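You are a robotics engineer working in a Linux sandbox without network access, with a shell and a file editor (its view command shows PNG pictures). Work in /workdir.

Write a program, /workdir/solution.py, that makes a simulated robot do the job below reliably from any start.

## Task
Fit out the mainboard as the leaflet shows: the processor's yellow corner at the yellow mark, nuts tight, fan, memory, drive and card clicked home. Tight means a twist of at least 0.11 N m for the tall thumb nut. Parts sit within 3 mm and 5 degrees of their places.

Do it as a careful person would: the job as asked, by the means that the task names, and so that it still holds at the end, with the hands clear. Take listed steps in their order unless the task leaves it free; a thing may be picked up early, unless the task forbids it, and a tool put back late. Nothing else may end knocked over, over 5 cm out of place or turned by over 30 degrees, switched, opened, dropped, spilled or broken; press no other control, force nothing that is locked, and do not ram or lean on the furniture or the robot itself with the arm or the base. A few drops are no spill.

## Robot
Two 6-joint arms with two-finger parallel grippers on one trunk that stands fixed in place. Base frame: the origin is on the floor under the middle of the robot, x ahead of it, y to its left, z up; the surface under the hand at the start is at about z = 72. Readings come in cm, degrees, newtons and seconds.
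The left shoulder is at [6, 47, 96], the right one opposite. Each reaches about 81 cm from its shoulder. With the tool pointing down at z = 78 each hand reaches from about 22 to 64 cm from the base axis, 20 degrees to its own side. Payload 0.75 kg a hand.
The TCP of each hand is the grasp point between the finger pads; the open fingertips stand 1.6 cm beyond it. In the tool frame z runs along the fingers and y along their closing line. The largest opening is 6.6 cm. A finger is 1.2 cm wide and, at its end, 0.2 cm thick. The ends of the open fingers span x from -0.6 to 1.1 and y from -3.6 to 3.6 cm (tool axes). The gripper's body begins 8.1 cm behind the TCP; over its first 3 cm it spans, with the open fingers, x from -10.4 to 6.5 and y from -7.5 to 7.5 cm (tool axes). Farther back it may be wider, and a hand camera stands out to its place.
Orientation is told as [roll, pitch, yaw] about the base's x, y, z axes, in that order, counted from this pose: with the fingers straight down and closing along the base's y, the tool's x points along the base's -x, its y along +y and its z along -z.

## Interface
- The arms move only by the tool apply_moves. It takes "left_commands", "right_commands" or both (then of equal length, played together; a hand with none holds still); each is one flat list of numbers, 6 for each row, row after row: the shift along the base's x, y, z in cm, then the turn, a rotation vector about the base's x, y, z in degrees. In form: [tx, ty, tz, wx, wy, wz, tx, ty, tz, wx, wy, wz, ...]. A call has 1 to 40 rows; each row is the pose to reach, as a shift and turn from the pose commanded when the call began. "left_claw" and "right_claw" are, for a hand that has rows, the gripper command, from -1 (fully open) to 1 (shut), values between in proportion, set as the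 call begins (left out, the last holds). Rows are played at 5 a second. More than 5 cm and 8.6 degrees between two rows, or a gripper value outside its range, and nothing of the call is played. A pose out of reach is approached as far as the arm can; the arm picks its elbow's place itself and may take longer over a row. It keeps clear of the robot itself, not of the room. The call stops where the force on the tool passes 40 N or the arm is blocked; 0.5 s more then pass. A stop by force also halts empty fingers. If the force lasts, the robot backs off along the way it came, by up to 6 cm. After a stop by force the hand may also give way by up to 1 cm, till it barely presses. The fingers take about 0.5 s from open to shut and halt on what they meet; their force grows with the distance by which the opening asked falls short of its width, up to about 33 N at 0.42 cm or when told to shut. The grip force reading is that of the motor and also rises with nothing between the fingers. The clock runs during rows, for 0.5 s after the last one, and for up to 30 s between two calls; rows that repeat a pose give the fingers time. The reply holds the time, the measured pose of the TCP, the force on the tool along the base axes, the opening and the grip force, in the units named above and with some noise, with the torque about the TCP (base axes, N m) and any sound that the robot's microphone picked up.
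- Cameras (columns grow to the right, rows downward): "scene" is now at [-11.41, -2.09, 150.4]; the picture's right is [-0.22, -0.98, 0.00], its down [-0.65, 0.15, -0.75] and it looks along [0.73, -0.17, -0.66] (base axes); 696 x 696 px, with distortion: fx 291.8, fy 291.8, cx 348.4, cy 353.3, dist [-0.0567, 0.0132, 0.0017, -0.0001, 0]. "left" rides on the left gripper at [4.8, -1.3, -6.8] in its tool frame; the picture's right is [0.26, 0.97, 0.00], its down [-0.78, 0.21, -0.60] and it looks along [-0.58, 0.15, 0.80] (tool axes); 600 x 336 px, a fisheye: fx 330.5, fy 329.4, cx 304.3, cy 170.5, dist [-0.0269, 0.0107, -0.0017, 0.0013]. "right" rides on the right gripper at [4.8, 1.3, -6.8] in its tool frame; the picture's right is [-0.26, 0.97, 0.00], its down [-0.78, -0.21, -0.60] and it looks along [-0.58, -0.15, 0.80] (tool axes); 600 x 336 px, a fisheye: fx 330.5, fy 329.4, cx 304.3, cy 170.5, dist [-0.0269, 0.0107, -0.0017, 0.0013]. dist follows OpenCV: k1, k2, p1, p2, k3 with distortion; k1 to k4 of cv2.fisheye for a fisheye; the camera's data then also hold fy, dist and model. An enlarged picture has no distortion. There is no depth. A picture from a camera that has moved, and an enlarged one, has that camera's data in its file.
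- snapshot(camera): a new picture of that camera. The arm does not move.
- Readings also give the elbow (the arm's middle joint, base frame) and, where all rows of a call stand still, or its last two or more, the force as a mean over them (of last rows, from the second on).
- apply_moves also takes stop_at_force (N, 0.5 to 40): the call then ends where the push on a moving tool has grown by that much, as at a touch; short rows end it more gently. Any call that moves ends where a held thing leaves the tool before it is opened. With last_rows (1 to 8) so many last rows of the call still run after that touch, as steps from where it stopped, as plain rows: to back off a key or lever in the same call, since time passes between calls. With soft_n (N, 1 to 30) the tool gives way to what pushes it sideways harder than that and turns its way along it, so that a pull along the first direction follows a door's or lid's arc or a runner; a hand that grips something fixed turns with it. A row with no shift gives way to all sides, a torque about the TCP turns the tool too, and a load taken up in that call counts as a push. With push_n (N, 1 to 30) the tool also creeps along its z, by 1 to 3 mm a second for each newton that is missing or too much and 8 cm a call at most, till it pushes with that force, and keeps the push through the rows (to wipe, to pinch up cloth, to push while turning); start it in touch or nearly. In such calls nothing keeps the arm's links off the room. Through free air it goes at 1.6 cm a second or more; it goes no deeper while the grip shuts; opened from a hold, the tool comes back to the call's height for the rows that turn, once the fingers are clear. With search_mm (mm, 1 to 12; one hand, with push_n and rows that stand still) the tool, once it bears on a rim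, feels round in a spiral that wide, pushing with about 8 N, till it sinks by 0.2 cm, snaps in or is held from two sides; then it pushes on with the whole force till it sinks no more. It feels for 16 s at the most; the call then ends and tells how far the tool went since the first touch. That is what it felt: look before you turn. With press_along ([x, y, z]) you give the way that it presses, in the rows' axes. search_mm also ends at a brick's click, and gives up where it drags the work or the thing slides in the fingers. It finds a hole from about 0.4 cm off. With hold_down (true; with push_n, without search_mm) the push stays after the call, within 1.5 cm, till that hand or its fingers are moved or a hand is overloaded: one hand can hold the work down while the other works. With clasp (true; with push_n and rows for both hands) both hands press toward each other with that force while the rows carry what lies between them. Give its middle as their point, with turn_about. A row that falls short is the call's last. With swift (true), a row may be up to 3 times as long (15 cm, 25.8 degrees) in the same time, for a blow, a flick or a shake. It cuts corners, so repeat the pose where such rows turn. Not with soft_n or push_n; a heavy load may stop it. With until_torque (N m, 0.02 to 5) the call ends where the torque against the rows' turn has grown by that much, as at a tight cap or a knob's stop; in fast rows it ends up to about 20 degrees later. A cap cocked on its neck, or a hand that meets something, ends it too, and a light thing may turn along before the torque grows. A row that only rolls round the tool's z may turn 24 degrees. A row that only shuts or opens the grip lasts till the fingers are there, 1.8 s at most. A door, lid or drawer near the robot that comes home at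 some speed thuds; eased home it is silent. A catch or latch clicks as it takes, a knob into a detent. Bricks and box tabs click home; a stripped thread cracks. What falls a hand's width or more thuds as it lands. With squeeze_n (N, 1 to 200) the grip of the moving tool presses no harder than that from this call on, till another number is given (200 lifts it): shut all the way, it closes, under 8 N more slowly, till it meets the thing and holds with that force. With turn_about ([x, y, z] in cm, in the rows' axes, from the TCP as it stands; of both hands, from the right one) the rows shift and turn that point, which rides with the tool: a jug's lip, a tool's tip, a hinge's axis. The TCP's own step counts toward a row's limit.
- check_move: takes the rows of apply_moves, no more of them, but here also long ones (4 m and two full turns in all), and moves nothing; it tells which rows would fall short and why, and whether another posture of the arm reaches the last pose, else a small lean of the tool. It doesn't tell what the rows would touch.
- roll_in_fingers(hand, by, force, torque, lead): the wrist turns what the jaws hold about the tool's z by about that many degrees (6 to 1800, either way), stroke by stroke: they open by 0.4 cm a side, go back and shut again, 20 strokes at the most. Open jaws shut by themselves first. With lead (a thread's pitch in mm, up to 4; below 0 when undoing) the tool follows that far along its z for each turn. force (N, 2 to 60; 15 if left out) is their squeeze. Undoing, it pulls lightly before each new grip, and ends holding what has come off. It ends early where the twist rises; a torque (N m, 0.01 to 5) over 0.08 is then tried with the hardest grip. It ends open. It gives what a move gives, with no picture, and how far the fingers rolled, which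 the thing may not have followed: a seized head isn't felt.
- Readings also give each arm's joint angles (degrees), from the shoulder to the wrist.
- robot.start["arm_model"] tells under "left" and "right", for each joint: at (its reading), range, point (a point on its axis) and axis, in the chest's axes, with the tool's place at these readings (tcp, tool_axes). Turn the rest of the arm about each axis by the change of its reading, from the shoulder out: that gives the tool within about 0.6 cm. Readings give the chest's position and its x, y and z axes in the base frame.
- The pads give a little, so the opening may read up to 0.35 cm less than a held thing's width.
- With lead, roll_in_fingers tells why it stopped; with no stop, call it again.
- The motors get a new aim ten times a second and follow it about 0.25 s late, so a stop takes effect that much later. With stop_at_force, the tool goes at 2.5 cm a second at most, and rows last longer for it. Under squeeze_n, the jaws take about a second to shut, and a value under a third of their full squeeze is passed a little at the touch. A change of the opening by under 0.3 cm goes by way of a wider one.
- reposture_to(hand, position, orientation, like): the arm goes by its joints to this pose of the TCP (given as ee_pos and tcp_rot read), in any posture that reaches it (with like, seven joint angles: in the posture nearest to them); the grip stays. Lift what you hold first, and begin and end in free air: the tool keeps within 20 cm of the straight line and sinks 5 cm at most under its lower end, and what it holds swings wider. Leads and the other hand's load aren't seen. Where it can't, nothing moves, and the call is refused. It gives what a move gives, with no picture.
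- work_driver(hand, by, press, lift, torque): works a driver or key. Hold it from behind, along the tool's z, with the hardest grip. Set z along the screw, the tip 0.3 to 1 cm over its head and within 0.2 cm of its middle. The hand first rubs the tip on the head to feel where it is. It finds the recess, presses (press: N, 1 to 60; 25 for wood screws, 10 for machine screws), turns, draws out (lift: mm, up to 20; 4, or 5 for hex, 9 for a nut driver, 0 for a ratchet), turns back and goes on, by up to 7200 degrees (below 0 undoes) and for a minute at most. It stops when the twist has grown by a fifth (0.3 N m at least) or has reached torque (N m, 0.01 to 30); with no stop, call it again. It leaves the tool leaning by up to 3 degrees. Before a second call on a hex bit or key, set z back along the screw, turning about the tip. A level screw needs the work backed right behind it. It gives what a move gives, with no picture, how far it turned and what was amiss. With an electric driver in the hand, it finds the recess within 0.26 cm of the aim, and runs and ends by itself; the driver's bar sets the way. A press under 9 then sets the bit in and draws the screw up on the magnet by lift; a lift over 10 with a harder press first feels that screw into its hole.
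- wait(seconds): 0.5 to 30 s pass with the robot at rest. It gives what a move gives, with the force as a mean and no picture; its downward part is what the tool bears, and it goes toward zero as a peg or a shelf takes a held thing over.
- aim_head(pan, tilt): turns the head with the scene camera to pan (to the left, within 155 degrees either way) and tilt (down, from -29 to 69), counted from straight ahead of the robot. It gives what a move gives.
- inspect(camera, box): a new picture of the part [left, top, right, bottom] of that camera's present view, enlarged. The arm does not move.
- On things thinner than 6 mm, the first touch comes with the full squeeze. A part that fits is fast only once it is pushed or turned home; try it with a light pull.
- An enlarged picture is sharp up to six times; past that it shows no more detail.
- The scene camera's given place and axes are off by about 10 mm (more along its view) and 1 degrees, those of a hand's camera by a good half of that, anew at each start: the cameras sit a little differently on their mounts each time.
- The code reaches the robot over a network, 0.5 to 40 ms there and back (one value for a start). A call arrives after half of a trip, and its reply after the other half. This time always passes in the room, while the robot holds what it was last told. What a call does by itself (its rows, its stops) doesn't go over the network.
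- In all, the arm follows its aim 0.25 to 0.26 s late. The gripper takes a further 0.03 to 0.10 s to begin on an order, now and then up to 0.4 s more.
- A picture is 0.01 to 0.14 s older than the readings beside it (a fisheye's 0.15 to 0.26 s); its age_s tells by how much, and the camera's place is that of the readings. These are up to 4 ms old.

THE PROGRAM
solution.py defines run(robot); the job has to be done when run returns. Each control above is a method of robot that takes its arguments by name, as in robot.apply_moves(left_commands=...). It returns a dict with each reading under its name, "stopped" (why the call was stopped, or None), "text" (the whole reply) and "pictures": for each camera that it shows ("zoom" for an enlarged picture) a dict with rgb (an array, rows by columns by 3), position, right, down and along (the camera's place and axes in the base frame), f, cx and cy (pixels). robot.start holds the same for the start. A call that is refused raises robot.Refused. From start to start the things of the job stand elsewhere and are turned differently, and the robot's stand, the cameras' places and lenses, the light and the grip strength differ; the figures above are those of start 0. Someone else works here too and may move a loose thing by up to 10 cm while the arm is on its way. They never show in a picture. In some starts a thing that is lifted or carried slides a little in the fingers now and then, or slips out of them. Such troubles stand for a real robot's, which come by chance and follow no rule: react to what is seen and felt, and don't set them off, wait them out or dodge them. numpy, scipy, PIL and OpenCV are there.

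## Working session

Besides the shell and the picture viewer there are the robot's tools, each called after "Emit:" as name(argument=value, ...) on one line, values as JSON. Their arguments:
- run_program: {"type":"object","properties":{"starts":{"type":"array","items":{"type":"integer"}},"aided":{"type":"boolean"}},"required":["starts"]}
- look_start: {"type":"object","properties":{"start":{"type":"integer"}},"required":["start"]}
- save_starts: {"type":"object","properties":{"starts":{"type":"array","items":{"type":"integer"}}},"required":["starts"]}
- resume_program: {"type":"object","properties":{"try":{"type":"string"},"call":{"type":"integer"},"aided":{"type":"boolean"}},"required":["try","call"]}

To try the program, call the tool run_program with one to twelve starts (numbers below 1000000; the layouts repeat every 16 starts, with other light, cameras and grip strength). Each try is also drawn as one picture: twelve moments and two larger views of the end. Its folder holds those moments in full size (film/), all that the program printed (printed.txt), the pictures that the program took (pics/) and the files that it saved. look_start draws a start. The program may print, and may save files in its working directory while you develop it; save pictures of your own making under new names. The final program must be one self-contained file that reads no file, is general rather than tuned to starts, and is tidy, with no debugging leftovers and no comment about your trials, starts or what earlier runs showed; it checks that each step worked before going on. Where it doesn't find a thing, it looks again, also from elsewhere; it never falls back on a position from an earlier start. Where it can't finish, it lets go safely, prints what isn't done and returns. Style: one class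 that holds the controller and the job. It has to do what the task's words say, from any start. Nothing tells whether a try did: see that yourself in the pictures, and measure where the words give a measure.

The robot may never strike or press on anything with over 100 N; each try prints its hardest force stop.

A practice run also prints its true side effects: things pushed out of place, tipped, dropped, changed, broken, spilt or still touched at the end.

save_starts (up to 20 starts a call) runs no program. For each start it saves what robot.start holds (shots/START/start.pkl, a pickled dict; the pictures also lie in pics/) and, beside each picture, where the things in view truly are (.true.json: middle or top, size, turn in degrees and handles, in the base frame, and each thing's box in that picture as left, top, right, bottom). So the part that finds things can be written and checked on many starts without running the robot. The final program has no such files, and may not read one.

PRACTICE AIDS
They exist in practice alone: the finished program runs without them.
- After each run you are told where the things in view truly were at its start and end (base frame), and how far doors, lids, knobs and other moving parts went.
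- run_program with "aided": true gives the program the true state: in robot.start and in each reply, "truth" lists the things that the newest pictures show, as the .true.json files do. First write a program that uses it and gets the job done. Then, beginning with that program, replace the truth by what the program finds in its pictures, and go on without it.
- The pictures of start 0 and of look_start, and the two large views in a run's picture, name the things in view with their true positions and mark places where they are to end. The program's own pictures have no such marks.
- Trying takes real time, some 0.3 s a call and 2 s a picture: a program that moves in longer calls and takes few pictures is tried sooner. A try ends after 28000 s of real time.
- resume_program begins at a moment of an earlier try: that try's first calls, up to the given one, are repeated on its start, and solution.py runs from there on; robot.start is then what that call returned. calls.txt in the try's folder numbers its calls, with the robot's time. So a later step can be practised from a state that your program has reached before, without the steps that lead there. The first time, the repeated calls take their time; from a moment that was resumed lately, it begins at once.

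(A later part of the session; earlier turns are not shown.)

```bash
cd /workdir; ls runs | tail -8; wc -l src/*.py; cat src/g_handle.py
```

```text
039_start3
040_start33
041_start34
042_start43
043_start32
043_start45
043_start47
043_start49
   73 src/a_geo.py
  129 src/b_solids.py
  143 src/c_models.py
  288 src/d_vision.py
   60 src/e_arm.py
   67 src/e_parts.py
  447 src/f_class.py
  525 src/g_handle.py
 1732 total

    # ------------------------------------------------------------ planning

    def reach_cost(self, hand, T):
        """What it costs the arm to work at tool poses and just above them; infinite where it can't."""
        room = np.minimum(self.joints(hand, T)[1], self.joints(hand, shifted(T, 4 * Z))[1])
        return np.where((room > 3) & (T[..., 2, 2] < -0.5), (12 / room.clip(3)) ** 2, np.inf)

    def grasp_cost(self, hand, T):
        """The same for poses over the table, where the fingers should close along a level line."""
        slope, lean = T[..., 2, 1], 1 + T[..., 2, 2]
        return self.reach_cost(hand, T) + np.where(np.abs(slope) < 0.55, 15 * slope ** 2 + lean, np.inf)

    def crowding(self, T, gap, but):
        """What it costs that the gripper is near other things at T; infinite where it would touch them."""
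        clear = self.clearance(place(shifted(T, 0.4 * Z), gripper_points(gap)), but)
        return 0.25 / clear if clear > 0.15 else np.inf

    def ways(self, hand, thing, at, skew=0):
        """For each grasp of a thing at a pose: its least cost, and the thing's like pose and the skew that go with it."""
        kind = thing.kind
        choices = [(T, angle) for T in at @ kind.turns for angle in np.unique(np.linspace(-skew, skew, 5))]
        tools = np.array([T @ pose(turn=angle * Z) for T, angle in choices]) @ np.array([g.pose for g in kind.grasps])[:, None]
        costs = self.grasp_cost(hand, tools) + [abs(angle) / 3 for _, angle in choices]
        best = np.zeros(len(costs), int)
        for g, row in enumerate(costs):
            for best[g] in np.argsort(row)[:np.isfinite(row).sum()]:
                row[best[g]] += self.crowding(tools[g, best[g]], kind.grasps[g].gap, thing)
                if np.isfinite(row[best[g]]):
                    break
        return Record(cost=costs[np.arange(len(costs)), best] + [g.cost for g in kind.grasps], choice=[choices[k] for k in best])

    def free_spots(self, thing, turn, period, support):
        """Poses on the blue board or the pedestal where a thing so turned has room, the handiest for both arms first."""
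        kind, heights = thing.kind, height_map(self.standing(thing))
        spots = place(self.kit_pose, [(*PEDESTAL, 0)] + [(x, y, 0) for x in range(-13, 10) for y in range(-30, 31)])[:, :2]
        middle = height_at(heights, spots[:, None] + square(support, support))
        level = middle.max(1)
        firm = (middle.min(1) > level - 0.01) & ((np.abs(level - KIT_TOP) < 0.05) | (np.arange(len(spots)) == 0))
        shoulders = np.array([place(self.base, hand.arm.shoulder)[:2] for hand in self.hands])
        order = np.argsort(np.linalg.norm(spots[:, None] - shoulders, axis=2).max(1))
        yaws = np.array([pose(turn=yaw * Z) for yaw in np.arange(0, period, 15)])
        poses = np.array([pose((*spots[k], level[k])) for k in order if firm[k]])[:, None] @ yaws
        low, high = (pick(place(pose(turn=turn), kind.form.corners), 0) for pick in (np.min, np.max))
        foot = np.array([(x, y, 0, 1) for x in np.linspace(-1, 1, 12) for y in np.linspace(-1, 1, 12)])
        foot[:, :2] *= (high - low)[:2] / 2 + 1
        under = height_at(heights, np.einsum('syij,fj->syfi', poses[..., :2, :], foot)).max(-1)
        poses = poses[under < poses[..., 2, 3] + 0.01][:200000 // (len(kind.turns) * len(kind.grasps))]
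        return poses @ pose(-np.r_[(low + high)[:2] / 2, low[2]], turn)

    def by_way_of_the_table(self, thing, take, give, limit):
        """The best move that sets a thing down where it can be taken up in a better way, if it costs less than limit."""
        kind = thing.kind
        spots = np.concatenate([self.free_spots(thing, 0 * Z, 360 / len(kind.turns), 0.7)]
                               + [self.free_spots(thing, turn, 360, 2.2) for turn in kind.lying if thing.pose[2, 2] < 0.5])
        if not len(spots):
            return None
        tools = (spots[:, None] @ kind.turns)[:, :, None] @ np.array([grasp.pose for grasp in kind.grasps])
        there = np.stack([self.grasp_cost(hand, tools) for hand in self.hands], 1)
        ease = 0.7 * np.array([grasp.cost for grasp in kind.grasps])
        legs = [(there + np.array([way.cost - less for way in ways])[:, None]).reshape(len(spots), -1)
                for ways, less in ((take, ease), (give, 0))]
        total = legs[0].min(1) + legs[1].min(1) + DETOUR
        for k in np.argsort(total)[:min(300, (total < limit).sum())]:
            picks = [np.unravel_index(leg[k].argmin(), there.shape[1:]) for leg in legs]
            if np.isfinite(sum(self.crowding(tools[k, t, g], kind.grasps[g].gap, thing) for _, t, g in picks)):
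                h, t, g = picks[0]
                return Record(cost=total[k], h=h, g=g, to=spots[k] @ kind.turns[t], last=False, meeting=None)

    def meeting(self, grasps):
        """Where the left and the right hand can both hold a thing with these grasps: its pose and the cost."""
        axes = np.array([grasp.pose[:3, 2] for grasp in grasps])
        down, across = unit(axes[0] + axes[1]), unit(axes[0] - axes[1])
        upright = inv(pose(grasps[0].pose[:3, 3], np.c_[np.cross(across, down), -across, -down]))
        poses = np.array([self.base @ pose((x, y, TABLE + 19), yaw * Z) @ pose(turn=-lean * Y) @ upright
                          for x in (28, 33, 38) for y in (-8, 0, 8) for yaw in (-25, 0, 25) for lean in (0, 15)])
        costs = sum(self.reach_cost(hand, poses @ grasp.pose) + self.reach_cost(hand, poses @ grasp.pose @ pose(-8 * Z))
                    for hand, grasp in zip(self.hands, grasps)) / 2
        return poses[costs.argmin()], costs.min()

    def from_hand_to_hand(self, thing, take, give, limit):
        """The best move in which one hand passes a thing to the other, if it costs less than limit."""
        grasps = thing.kind.grasps
        jaws = {gap: shape(gripper(gap), 9) for gap in {size for grasp in grasps for size in (grasp.width, grasp.gap)}}
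        total, best = np.array([take[h].cost[:, None] + give[1 - h].cost for h in (0, 1)]) + DETOUR + 2, None
        for h, g, second in zip(*np.unravel_index(np.argsort(total, None), total.shape)):
            if not total[h, g, second] < limit:
                break
            pair = grasps[g], grasps[second]
            if 0.35 > pair[0].pose[:3, 2] @ pair[1].pose[:3, 2] > -0.35 and all(
                    apart(jaws[a.width], a.pose, place(b.pose @ pose(-back * Z), gripper_points(size))) > 0.4
                    for a, b in (pair, pair[::-1]) for size, back in ((b.width, 0), (b.gap, 0), (b.gap, 1.5))):
                meeting, cost = self.meeting(pair[::1 - 2 * h])
                if total[h, g, second] + cost < limit:
                    limit = total[h, g, second] + cost - 0.5
                    best = Record(cost=limit + 0.5, h=h, g=g, to=give[1 - h].choice[second][0], last=True,
                                  meeting=meeting, regrasp=pair[1])
        return best

    def plan(self, thing, goal):
        """The next move of a thing: straight to its goal, from hand to hand, or by way of the table."""
        kind = thing.kind
        take = [self.ways(hand, thing, thing.pose, kind.skew) for hand in self.hands]
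        give = [self.ways(hand, thing, goal) for hand in self.hands]
        cost = np.array([a.cost + b.cost for a, b in zip(take, give)]) - [grasp.cost for grasp in kind.grasps]
        h, g = np.unravel_index(np.where(np.isnan(cost), np.inf, cost).argmin(), cost.shape)
        move = Record(cost=cost[h, g], h=h, g=g, to=give[h].choice[g][0], last=True, meeting=None)
        if kind.stands and move.cost > DETOUR:
            move = self.by_way_of_the_table(thing, take, give, move.cost) or move
        if move.cost > 3 * DETOUR:
            move = self.from_hand_to_hand(thing, take, give, move.cost) or move
        move.thing, move.hand, move.grasp = thing, self.hands[move.h], kind.grasps[move.g]
        thing.pose, move.skew = take[move.h].choice[move.g]
        return move

    # ------------------------------------------------------------ taking and putting

    def sight(self, hand, thing, shift, turn, margin=None):
        """Looks at a thing and corrects its pose, which is known to about so many cm and degrees unless it was disturbed."""
        corners = place(self.pose_of(thing), thing.kind.skin)
        view = self.look(hand, margin and (corners[:, None] + margin * np.r_[np.eye(3), -np.eye(3)]).reshape(-1, 3))
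        prior, holder, tool = self.pose_of(thing), self.holder(thing), self.tool(hand)
        if holder is hand:
            covs = [spread_about(place(tool, TIP), prior, tool, [a, .05, a], [1, b, 1]) for a, b in ((shift, turn), (.6, 12))]
        else:
            covs = [spread_about(corners.mean(0), prior, np.eye(4), a, b) for a, b in ((shift, turn), (.5 + shift, 8))]
        found = judge(view, thing.form, prior, *covs, self.bench + self.in_the_way(view, thing))
        self.say('sight', thing.kind.name, view.placed, found.rival, found.count, step_to(found.pose, prior))  #DEV
        self.show(view, thing, found.pose, prior)  #DEV
        if found.support < (0.3 if holder else 0.4):
            thing.missed.append(corners.mean(0))
            raise RuntimeError(f"the {thing.kind.name} isn't where it was")
        if holder:
            thing.grip = inv(self.tool(holder)) @ found.pose
        else:
            thing.pose = found.pose
        return step_to(found.pose @ pose(thing.form.centre), prior @ pose(thing.form.centre))

    def set_gap(self, hand, gap, squeeze=200):
        hand.gap = gap
        self.command([(hand, [hand.row])], squeeze_n=squeeze)

    def set_load(self, hand, thing):
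        hand.held = thing
        hand.lag[LOAD], hand.lag_doubt[LOAD], hand.lag_doubt[:, LOAD] = 0, 0, 0
        if thing:
            hand.lag[LOAD], hand.lag_doubt[LOAD, LOAD] = thing.kind.weight, (0.5 * thing.kind.weight) ** 2

    def grips(self, hand):
        return 0.8 * hand.grasp.width - 0.15 < self.reply[hand.side + '_finger_gap'] < hand.grasp.width + 0.4

    def over(self, thing, tool, more):
        """The tool's pose, drawn back till the fingertips clear a thing by so much."""
        up = approach(tool)[:, 2]
        near = place(self.pose_of(thing), thing.kind.skin) - place(tool, TIP)
        return shifted(tool, up * ((near @ up)[np.abs(near @ approach(tool)[:, 0]) < 3].max(initial=0) + more))

    def close_on(self, hand, thing, grasp, skew=0):
        """Brings the open fingers down round a thing, looking on the way, and shuts them."""
        def target():
            return self.pose_of(thing) @ pose(turn=skew * Z) @ grasp.pose

        self.come_down(hand, self.over(thing, target(), 0.6), TIP, (.3, .3, 1))
        self.sight(hand, thing, .15, 1, 2)
        miss = self.come_down(hand, target(), TIP, (.2, min(.2, (grasp.gap - grasp.width) / 4), min(.25, thing.form.high[:, 2].max() / 3)))
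        self.say('at grasp', step_to(target(), self.tool(hand)))  #DEV
        if miss > 3:
            raise RuntimeError(f"the fingers don't get round the {thing.kind.name}")
        self.set_gap(hand, 0)
        self.say('gap', self.reply[hand.side + '_finger_gap'], self.reply[hand.side + '_grip_force'])  #DEV
        if not self.grips(hand):
            raise RuntimeError(f'the fingers missed the {thing.kind.name}')
        tip = pose(TIP)
        free = step_to(inv(self.tool(hand)) @ target() @ tip, tip) * [1, 0, 1, 0, 1, 0]
        return nudge(tip, free) @ inv(grasp.pose @ tip)

    def pick(self, move, goal):
        """Takes up a thing, unless a closer look shows it at its goal already, or calls for a new plan."""
        hand, thing = move.hand, move.thing
        hand.grasp, hand.gap = move.grasp, OPEN if move.skew else move.grasp.gap
        self.travel(hand, self.over(thing, thing.pose @ pose(turn=move.skew * Z) @ move.grasp.pose, 2.6))
        level = np.abs(thing.pose[2, :3]).max() > 0.9995
        change = self.sight(hand, thing, .5, (1, 1, 2) if level else 4)
        if self.sits(thing, goal) and not thing.kind.clicks:
            thing.done, thing.pose = True, goal
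        if thing.done or np.linalg.norm(change[:3]) > 1.5 or np.linalg.norm(change[3:]) > 6:
            return
        thing.grip = self.close_on(hand, thing, move.grasp, move.skew)
        hand.source, thing.pose = self.tool(hand) @ thing.grip, None
        self.set_load(hand, thing)
        self.slide(hand, shifted(self.tool(hand), 2.5 * Z))
        self.sight(hand, thing, .1, 1, 2)

    def hand_over(self, move):
        """Passes the held thing to the other hand, in free air."""
        giver, taker, thing = move.hand, self.other(move.hand), move.thing
        taker.grasp, taker.gap = move.regrasp, move.regrasp.gap
        self.travel(giver, move.meeting @ inv(thing.grip))
        self.sight(giver, thing, .1, 1)
        self.travel(taker, self.pose_of(thing) @ move.regrasp.pose @ pose(-8 * Z))
        self.sight(taker, thing, .6, 3)
        self.slide(taker, self.over(thing, self.pose_of(thing) @ move.regrasp.pose, 2.5), 8)
        self.sight(taker, thing, .25, 2)
        thing.grip, taker.source = self.close_on(taker, thing, move.regrasp), self.kit_pose @ thing.kind.home
        self.set_load(giver, None)
        self.set_load(taker, thing)
        self.set_gap(giver, move.grasp.gap)
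        self.slide(giver, self.tool(giver) @ pose(-8 * Z), 6)
        self.park(giver)
        self.sight(taker, thing, .15, 2)

    def bear_down(self, hand, to, force):
        """Lowers the held thing toward a pose and presses it down with about that force."""
        path, count = self.straight(hand, to @ inv(hand.held.grip), 2), int(force / 5) + 1
        tip = forward(hand.arm, path[-1])[0][:3, :3] @ TIP
        lead = (lever(tip) @ jacobian(hand.arm, path[-1]))[2] * -force / (100 * DEG * STIFFNESS)
        rows = self.lead_rows(hand, path, True)[0][:-3]
        rows += [rows[-1] + lead * (k + 1) / count for k in range(count)]
        self.press(hand, rows + rows[-1:] * 2)
        self.say('down', force, step_to(to, self.pose_of(hand.held)), self.reply[hand.side + '_force'])  #DEV

    def feel_in(self, hand, force):
        """Feels round for the place right under the held thing, and pushes it in."""
        down = inv(offset(hand.error[BASE]) @ self.base)[:3, :3] @ -Z
        self.press(hand, [hand.row] * 3, push_n=force, search_mm=4, press_along=down.tolist())

    def press(self, hand, rows, **options):
        """Plays rows in touch with the mainboard."""
        self.command([(hand, rows)], **options)
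        self.doubt_board(0.2 if options else 0.03)
        if not self.grips(hand):
            raise RuntimeError('the fingers lost their hold')

    def relax(self, hand):
< truncated lines 253-276 >
...n, goal) for turn in thing.kind.turns), key=lambda step: abs(step[5]))
        if np.hypot(*off[:2]) < 2: self.say('sits', off)  #DEV
        return np.hypot(*off[:2]) < 0.17 and off[2] < 0.55 * thing.kind.entry and np.hypot(*off[3:5]) < 3.5 and (
            abs(off[5]) < 3 or len(thing.kind.turns) > 4)

    def click_home(self, hand, goal, snaps):
        """Presses the held thing down ever harder till it is heard to snap in."""
        thing = hand.held
        for force in (8, 15, 22):
            if self.snaps == snaps and force == 15 and self.pose_of(thing)[2, 3] > goal[2, 3] + 0.35:
                self.feel_in(hand, 10)
            if self.snaps == snaps:
                here = self.pose_of(thing)
                self.bear_down(hand, shifted(here, min(goal[2, 3] - here[2, 3], 0) * Z), force)
        return self.snaps > snaps

    def lay_in(self, hand, goal):
        """Sees whether the held thing is down in its place; if it isn't, and no nut, feels for the place."""
        thing = hand.held
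        for feel in (not thing.kind.screws, False):
            self.relax(hand)
            self.sight(hand, thing, .08, 1, 3)
            if self.sits(thing, goal) or not feel:
                return self.sits(thing, goal)
            self.feel_in(hand, 6)

    def put(self, hand, move):
        """Sets the held thing down as planned; after tries that failed, a little to one side or another."""
        thing, kind, snaps = move.thing, move.thing.kind, self.snaps
        aim = shifted(move.to, place(pose(turn=137 * thing.tries * Z), 0.04 * min(thing.tries, 3) * X))
        thing.tries += move.last
        self.line_up(hand, aim, kind.entry * move.last)
        checkpoint(self, 'lined')  #DEV
        self.bear_down(hand, aim, 1)
        if move.last and not (self.click_home(hand, move.to, snaps) if kind.clicks else self.lay_in(hand, move.to)):
            raise RuntimeError(f"the {kind.name} doesn't go home")
        thing.done = move.last and kind.clicks
        self.let_go(hand)
        self.sight(hand, thing, .15, 1.5, 2)
        if thing.done: self.sits(thing, move.to)  #DEV
        if thing.done or move.last and self.sits(thing, move.to):
            thing.done, thing.pose = True, move.to

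    def put_back(self, hand):
        """Returns the held thing to where it came from."""
        self.travel(hand, shifted(hand.source, 2.5 * Z) @ inv(hand.held.grip))
        self.bear_down(hand, hand.source, 1)
        self.let_go(hand)

    # ------------------------------------------------------------ screwing

    def stance(self, thing, height, span):
        """How best to pinch a nut at a height and roll by the span either way, clear of the heatsink and nearly flat on the nut."""
        rolls = np.array([pose(turn=angle * Z) for angle in np.linspace(-span, span, 3 + span // 16)])
        angles = np.array([(way, lean, roll) for lean in range(0, 39, 3) for way in range(0, 360 if lean else 1, 15)
                           for roll in range(0, 360, 12)])
        poses, lean = np.tile(np.eye(4), (len(angles), 1, 1)), angles[:, 1]
        poses[:, :3, :3] = Rotation.from_euler('ZYZ', angles, degrees=True).as_matrix() @ DOWN
        tilt = np.arcsin(np.abs(poses[:, 2] @ rolls[:, :, 1].T).max(1)) / DEG
        poses[:, :3, 3] = thing.pose[:3, 3] + np.outer(height - tilt / 200, Z)
        costs = np.array([np.where(np.abs(self.joints(hand, poses)[0][:, 5]) + span < 172, 2 * self.reach_cost(hand, poses), np.inf)
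                          + 1.5 * (hand is not self.move.hand) for hand in self.hands])
        costs += (lean / 15) ** 2 + np.where(tilt < 20, (tilt / 15) ** 2, np.inf) + 150 / span
        for h, k in zip(*np.unravel_index(np.argsort(costs, None)[:np.isfinite(costs).sum()], costs.shape)):
            sweep = [place(T, gripper_points(NUT_GAP) - PINCH) for T in poses[k] @ rolls]
            if self.clearance(np.concatenate(sweep), thing) > 0.2:
                self.say('stance', span, self.hands[h].side, angles[k], round(costs[h, k], 1), self.joints(self.hands[h], poses[k])[0].round())  #DEV
                return Record(cost=costs[h, k], hand=self.hands[h], pose=poses[k] @ pose(-PINCH), span=span, lean=lean[k])
        return Record(cost=np.inf)

    def swivel(self, hand, centre, angle, level):
        """Rolls the last joint to an angle, while the wrist keeps the fingers round the upright through a point.

        If asked, the arm joins in slowly, and keeps the fingers at the point's height and their closing line level."""
        free, held = ([0, 2, 3, 4], 4) if level else ([3, 4], 2)
        q, path = hand.q.copy(), []
        for q[5] in np.linspace(q[5], angle, int(abs(angle - q[5]) / (7 if level else 24)) + 2):
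            for _ in range(2):
                T, steps = self.tool(hand, q), jacobian(hand.arm, q)
                slopes = np.r_[(lever(T[:3, :3] @ PINCH) @ steps)[:3], [0.03 * np.cross(T[:3, 1], Z) @ steps[3:]]][:held, free]
                miss = np.r_[centre - place(T, PINCH), -0.03 * T[2, 1] / DEG][:held]
                q[free] += slopes.T @ np.linalg.solve(slopes @ slopes.T + 2e-4 * np.eye(held), miss)
            path.append(q.copy())
        moving = np.isin(np.arange(6), [*free, 5])
        rows = [np.where(moving, row, hand.row) for row in self.lead_rows(hand, path, False)[0]]
        if self.command([(hand, rows[:1] * (hand.gap > 0) + rows[hand.gap == 0:-3])], swift=True):
            raise RuntimeError('the hand was stopped')

    def feel_centre(self, hand, centre, seen):
        """A nut's centre, between where it was seen and where the fingers that are shut on it have gone."""
        if not 1.25 < self.reply[hand.side + '_finger_gap'] < 2.15:
            raise RuntimeError('the fingers slid off the nut')
        across = unit(self.tool(hand)[:3, 1] * [1, 1, 0])
        return centre + 0.6 * across * ((place(self.tool(hand), PINCH) - centre) @ across) + 0.2 * (seen - centre)

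    def strokes(self, thing, angle, firm):
        """Turns a nut toward an angle: with a light grip in long strokes, or with the hardest in short and level ones.

        For each stroke it gives how far a free nut follows, and the twist at the end."""
        stance = min((self.stance(thing, 3.05, 20) if firm else self.stance(thing, 3.2, span)
                      for span in ([20] if firm else [161, 60, 40, 28])), key=lambda stance: stance.cost)
        if np.isinf(stance.cost):
            raise RuntimeError('no hand can turn the nut')
        hand, upright = stance.hand, np.cos(stance.lean * DEG)
        count = int(np.ceil(angle / upright / 2 / stance.span))
        half = hand.arm.sense * angle / upright / count / 2
        self.move.hand, hand.gap, hand.grasp = hand, NUT_GAP, Record(gap=NUT_GAP)
        centre = seen = place(stance.pose, PINCH)
        self.travel(hand, shifted(stance.pose, 2.5 * Z))
        self.look(hand, centre + [(x, y, -3) for x, y in square(5, 5)])
        self.come_down(hand, stance.pose, PINCH, (.2, .2, .25))
        middle = hand.q[5]
        for _ in range(min(count, 18)):
            hand.gap = NUT_GAP
            self.swivel(hand, centre, middle - half, firm)
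            astray = centre - place(self.tool(hand), PINCH)
            if np.linalg.norm(astray) > 0.35:
                self.come_down(hand, shifted(self.tool(hand), astray), PINCH, (.2, .2, .25))
            self.set_gap(hand, 0, 200 if firm else 10)
            centre = self.feel_centre(hand, centre, seen)
            self.swivel(hand, centre, middle + half, firm)
            self.doubt_board(0.03)
            twist = (-self.read_tool(hand.side)[:3, 2] @ self.reply[hand.side + '_wrist_torque'] - ROLL_FRICTION) / upright
            self.say('stroke', round(2 * half), 'twist', round(twist, 3), 'astray', astray, place(self.tool(hand), PINCH) - centre, centre - seen, 'tilt', round(self.tool(hand)[2, 1] / DEG), self.reply[hand.side + '_finger_gap'], self.reply[hand.side + '_grip_force'], self.nut_truth(thing))  #DEV
            yield angle / count, twist
            centre = self.feel_centre(hand, centre, seen)

    def tighten(self, thing):
        """Turns a nut firmly till the twist shows it to be tight or still loose, and gives that twist."""
        twists = []
        for _, twist in self.strokes(thing, 400, True):
            twists.append(twist)
            if len(twists) > 4 and not 0.4 * TIGHT < np.mean(twists[-4:]) < 1.1 * TIGHT:
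                break
        return np.mean(twists[-4:])

    def leave_nut(self, thing):
        hand = self.move.hand
        self.set_gap(hand, NUT_GAP)
        self.doubt_board(0.1)
        self.slide(hand, shifted(self.tool(hand), max(thing.pose[2, 3] + 5.2 - place(self.tool(hand), TIP)[2], 0.5) * Z))

    def check_nut(self, thing, rise):
        """Makes sure that a nut is still on its stud, about so far above its seat."""
        seat, hand = thing.pose, self.move.hand
        thing.done, thing.pose = False, shifted(seat, rise * Z)
        self.travel(hand, self.vantage(hand, place(seat, 2 * Z), 14))
        self.sight(hand, thing, .25, 1, 2)
        if np.linalg.norm((thing.pose - seat)[:2, 3]) > 0.4:
            raise RuntimeError('the nut is off its stud')
        thing.done, thing.pose = True, seat

    def screw_down(self, thing):
        """Runs a nut down and tightens it."""
        if getattr(self, 'no_screw', 0): return  #DEV
        thing.pose, to_go, twists = shifted(thing.pose, -SCREW_TRAVEL * Z), RUN_DOWN, [0]
        for _ in range(10):
            try:
                if to_go > 50:
                    for turn, _ in self.strokes(thing, to_go, False):
                        to_go -= turn
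                else:
                    twists.append(self.tighten(thing))
                    to_go = 620 * (twists[-1] < 0.4 * TIGHT)
                self.leave_nut(thing)
            except Exception as mishap:
                print(f'Tightening a nut: {mishap}')
                self.say('MISHAP', mishap if isinstance(mishap, RuntimeError) else traceback.format_exc())  #DEV
                self.take_over(self.move.hand)
                self.leave_nut(thing)
                self.check_nut(thing, SCREW_TRAVEL * to_go / RUN_DOWN)
            self.say('screw', round(to_go), np.round(twists, 3))  #DEV
            if twists[-1] > TIGHT:
                return
            if np.sum(np.array(twists) > 0.4 * TIGHT) > 1:
                break
        print(f"The twist of a nut reads only {twists[-1]:.2f} N m.")

    # ------------------------------------------------------------ the job

    def recover(self, patient):
        """Gets the hands clear after a mishap. Unless it is patient with a thing that is still held, it looks round anew."""
        for hand in self.hands:
            self.take_over(hand)
            if hand.held and not self.grips(hand):
                hand.held.near = np.r_[self.pose_of(hand.held)[:2, 3], KIT_TOP]
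                self.set_load(hand, None)
            if hand.gap == 0 and not hand.held:
                self.set_gap(hand, hand.grasp.gap)
            if self.clearance(place(self.tool(hand), self.body(hand))) < 1.5:
                self.slide(hand, self.raised(hand, self.tool(hand), 2.5))
        holder = next((hand for hand in self.hands if hand.held), None)
        if holder and not patient:
            self.put_back(holder)
        if not (holder and patient):
            self.park(*self.hands)
            self.survey([self.scene_view(middle) for middle in REGIONS])

    def advance(self, kind, goal):
        """Makes the next move that brings a part of this kind to its place."""
        if not any(hand.held for hand in self.hands):
            self.move = min((self.plan(thing, goal) for thing in self.things if thing.kind is kind and not thing.done),
                            key=lambda move: move.cost)
            self.say('PLAN', kind.name, self.move.hand.side, round(self.move.cost, 1), 'pitch', self.move.grasp.pitch, self.move.grasp.shift, 'skew', self.move.skew, self.move.last, self.move.meeting is not None and (self.move.regrasp.pitch, self.move.regrasp.shift))  #DEV
            if np.isinf(self.move.cost):
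                raise RuntimeError(f'no hand can get at the {kind.name}')
            self.pick(self.move, goal)
        if self.move.hand.held and self.move.meeting is not None:
            self.hand_over(self.move)
        if self.holder(self.move.thing):
            self.put(self.holder(self.move.thing), self.move)

    def install(self, kind, goal):
        """Brings a part of this kind to its place, trying again after mishaps."""
        mishaps, self.move = 0, None
        for _ in range(12):
            try:
                self.advance(kind, goal)
                if self.move.thing.done and kind.screws:
                    checkpoint(self, 'screw')  #DEV
                    self.screw_down(self.move.thing)
            except Exception as mishap:
                mishaps += 1
                print(f'Fitting the {kind.name}: {mishap}')
                self.say('MISHAP', mishap if isinstance(mishap, RuntimeError) else traceback.format_exc()); assert mishaps < 5 and self.reply['time_s'] < getattr(self, 'cap', 1700)  #DEV
                self.recover(patient=mishaps % 3 > 0)
            if self.move and self.move.thing.done:
                return
        raise RuntimeError(f"the {kind.name} can't be fitted")

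    def prepare(self):
        for hand in self.hands:
            self.take_over(hand)
        self.command([(hand, self.sweep(hand, hand.q, self.joints(hand, self.parking(hand))[0])) for hand in self.hands])
        self.survey(self.find_board())
        for hand in self.hands[::-1]:
            self.calibrate(hand)

    def fit_out(self):
        for kind in self.kinds:
            for goal in kind.places:
                if any(thing.done and thing.kind is kind and np.linalg.norm((thing.pose - goal)[:2, 3]) < 1 for thing in self.things): continue  #DEV
                if kind.name not in getattr(self, 'only', [kind.name]): continue  #DEV
                checkpoint(self, kind.name)  #DEV
                self.install(kind, goal)

    def withdraw(self):
        """Sets down whatever is still held, and takes both hands away."""
        for hand in self.hands:
            try:
                if hand.held:
                    self.take_over(hand)
                    self.put_back(hand)
                self.set_gap(hand, max(hand.gap, hand.grasp.gap if hand.grasp else OPEN))
                self.park(hand)
            except Exception as mishap:
                print(f'Withdrawing the {hand.side} hand: {mishap}')

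    def run(self):
        try:
            self.prepare()
            self.fit_out()
        except Exception as failure:
            print(f'Giving up: {failure}')
            self.say(traceback.format_exc())  #DEV
        self.withdraw()
        missing = [thing.kind.name for thing in self.things if not thing.done]
        print('Not fitted: ' + ', '.join(missing) if missing else 'All parts are fitted.')
```

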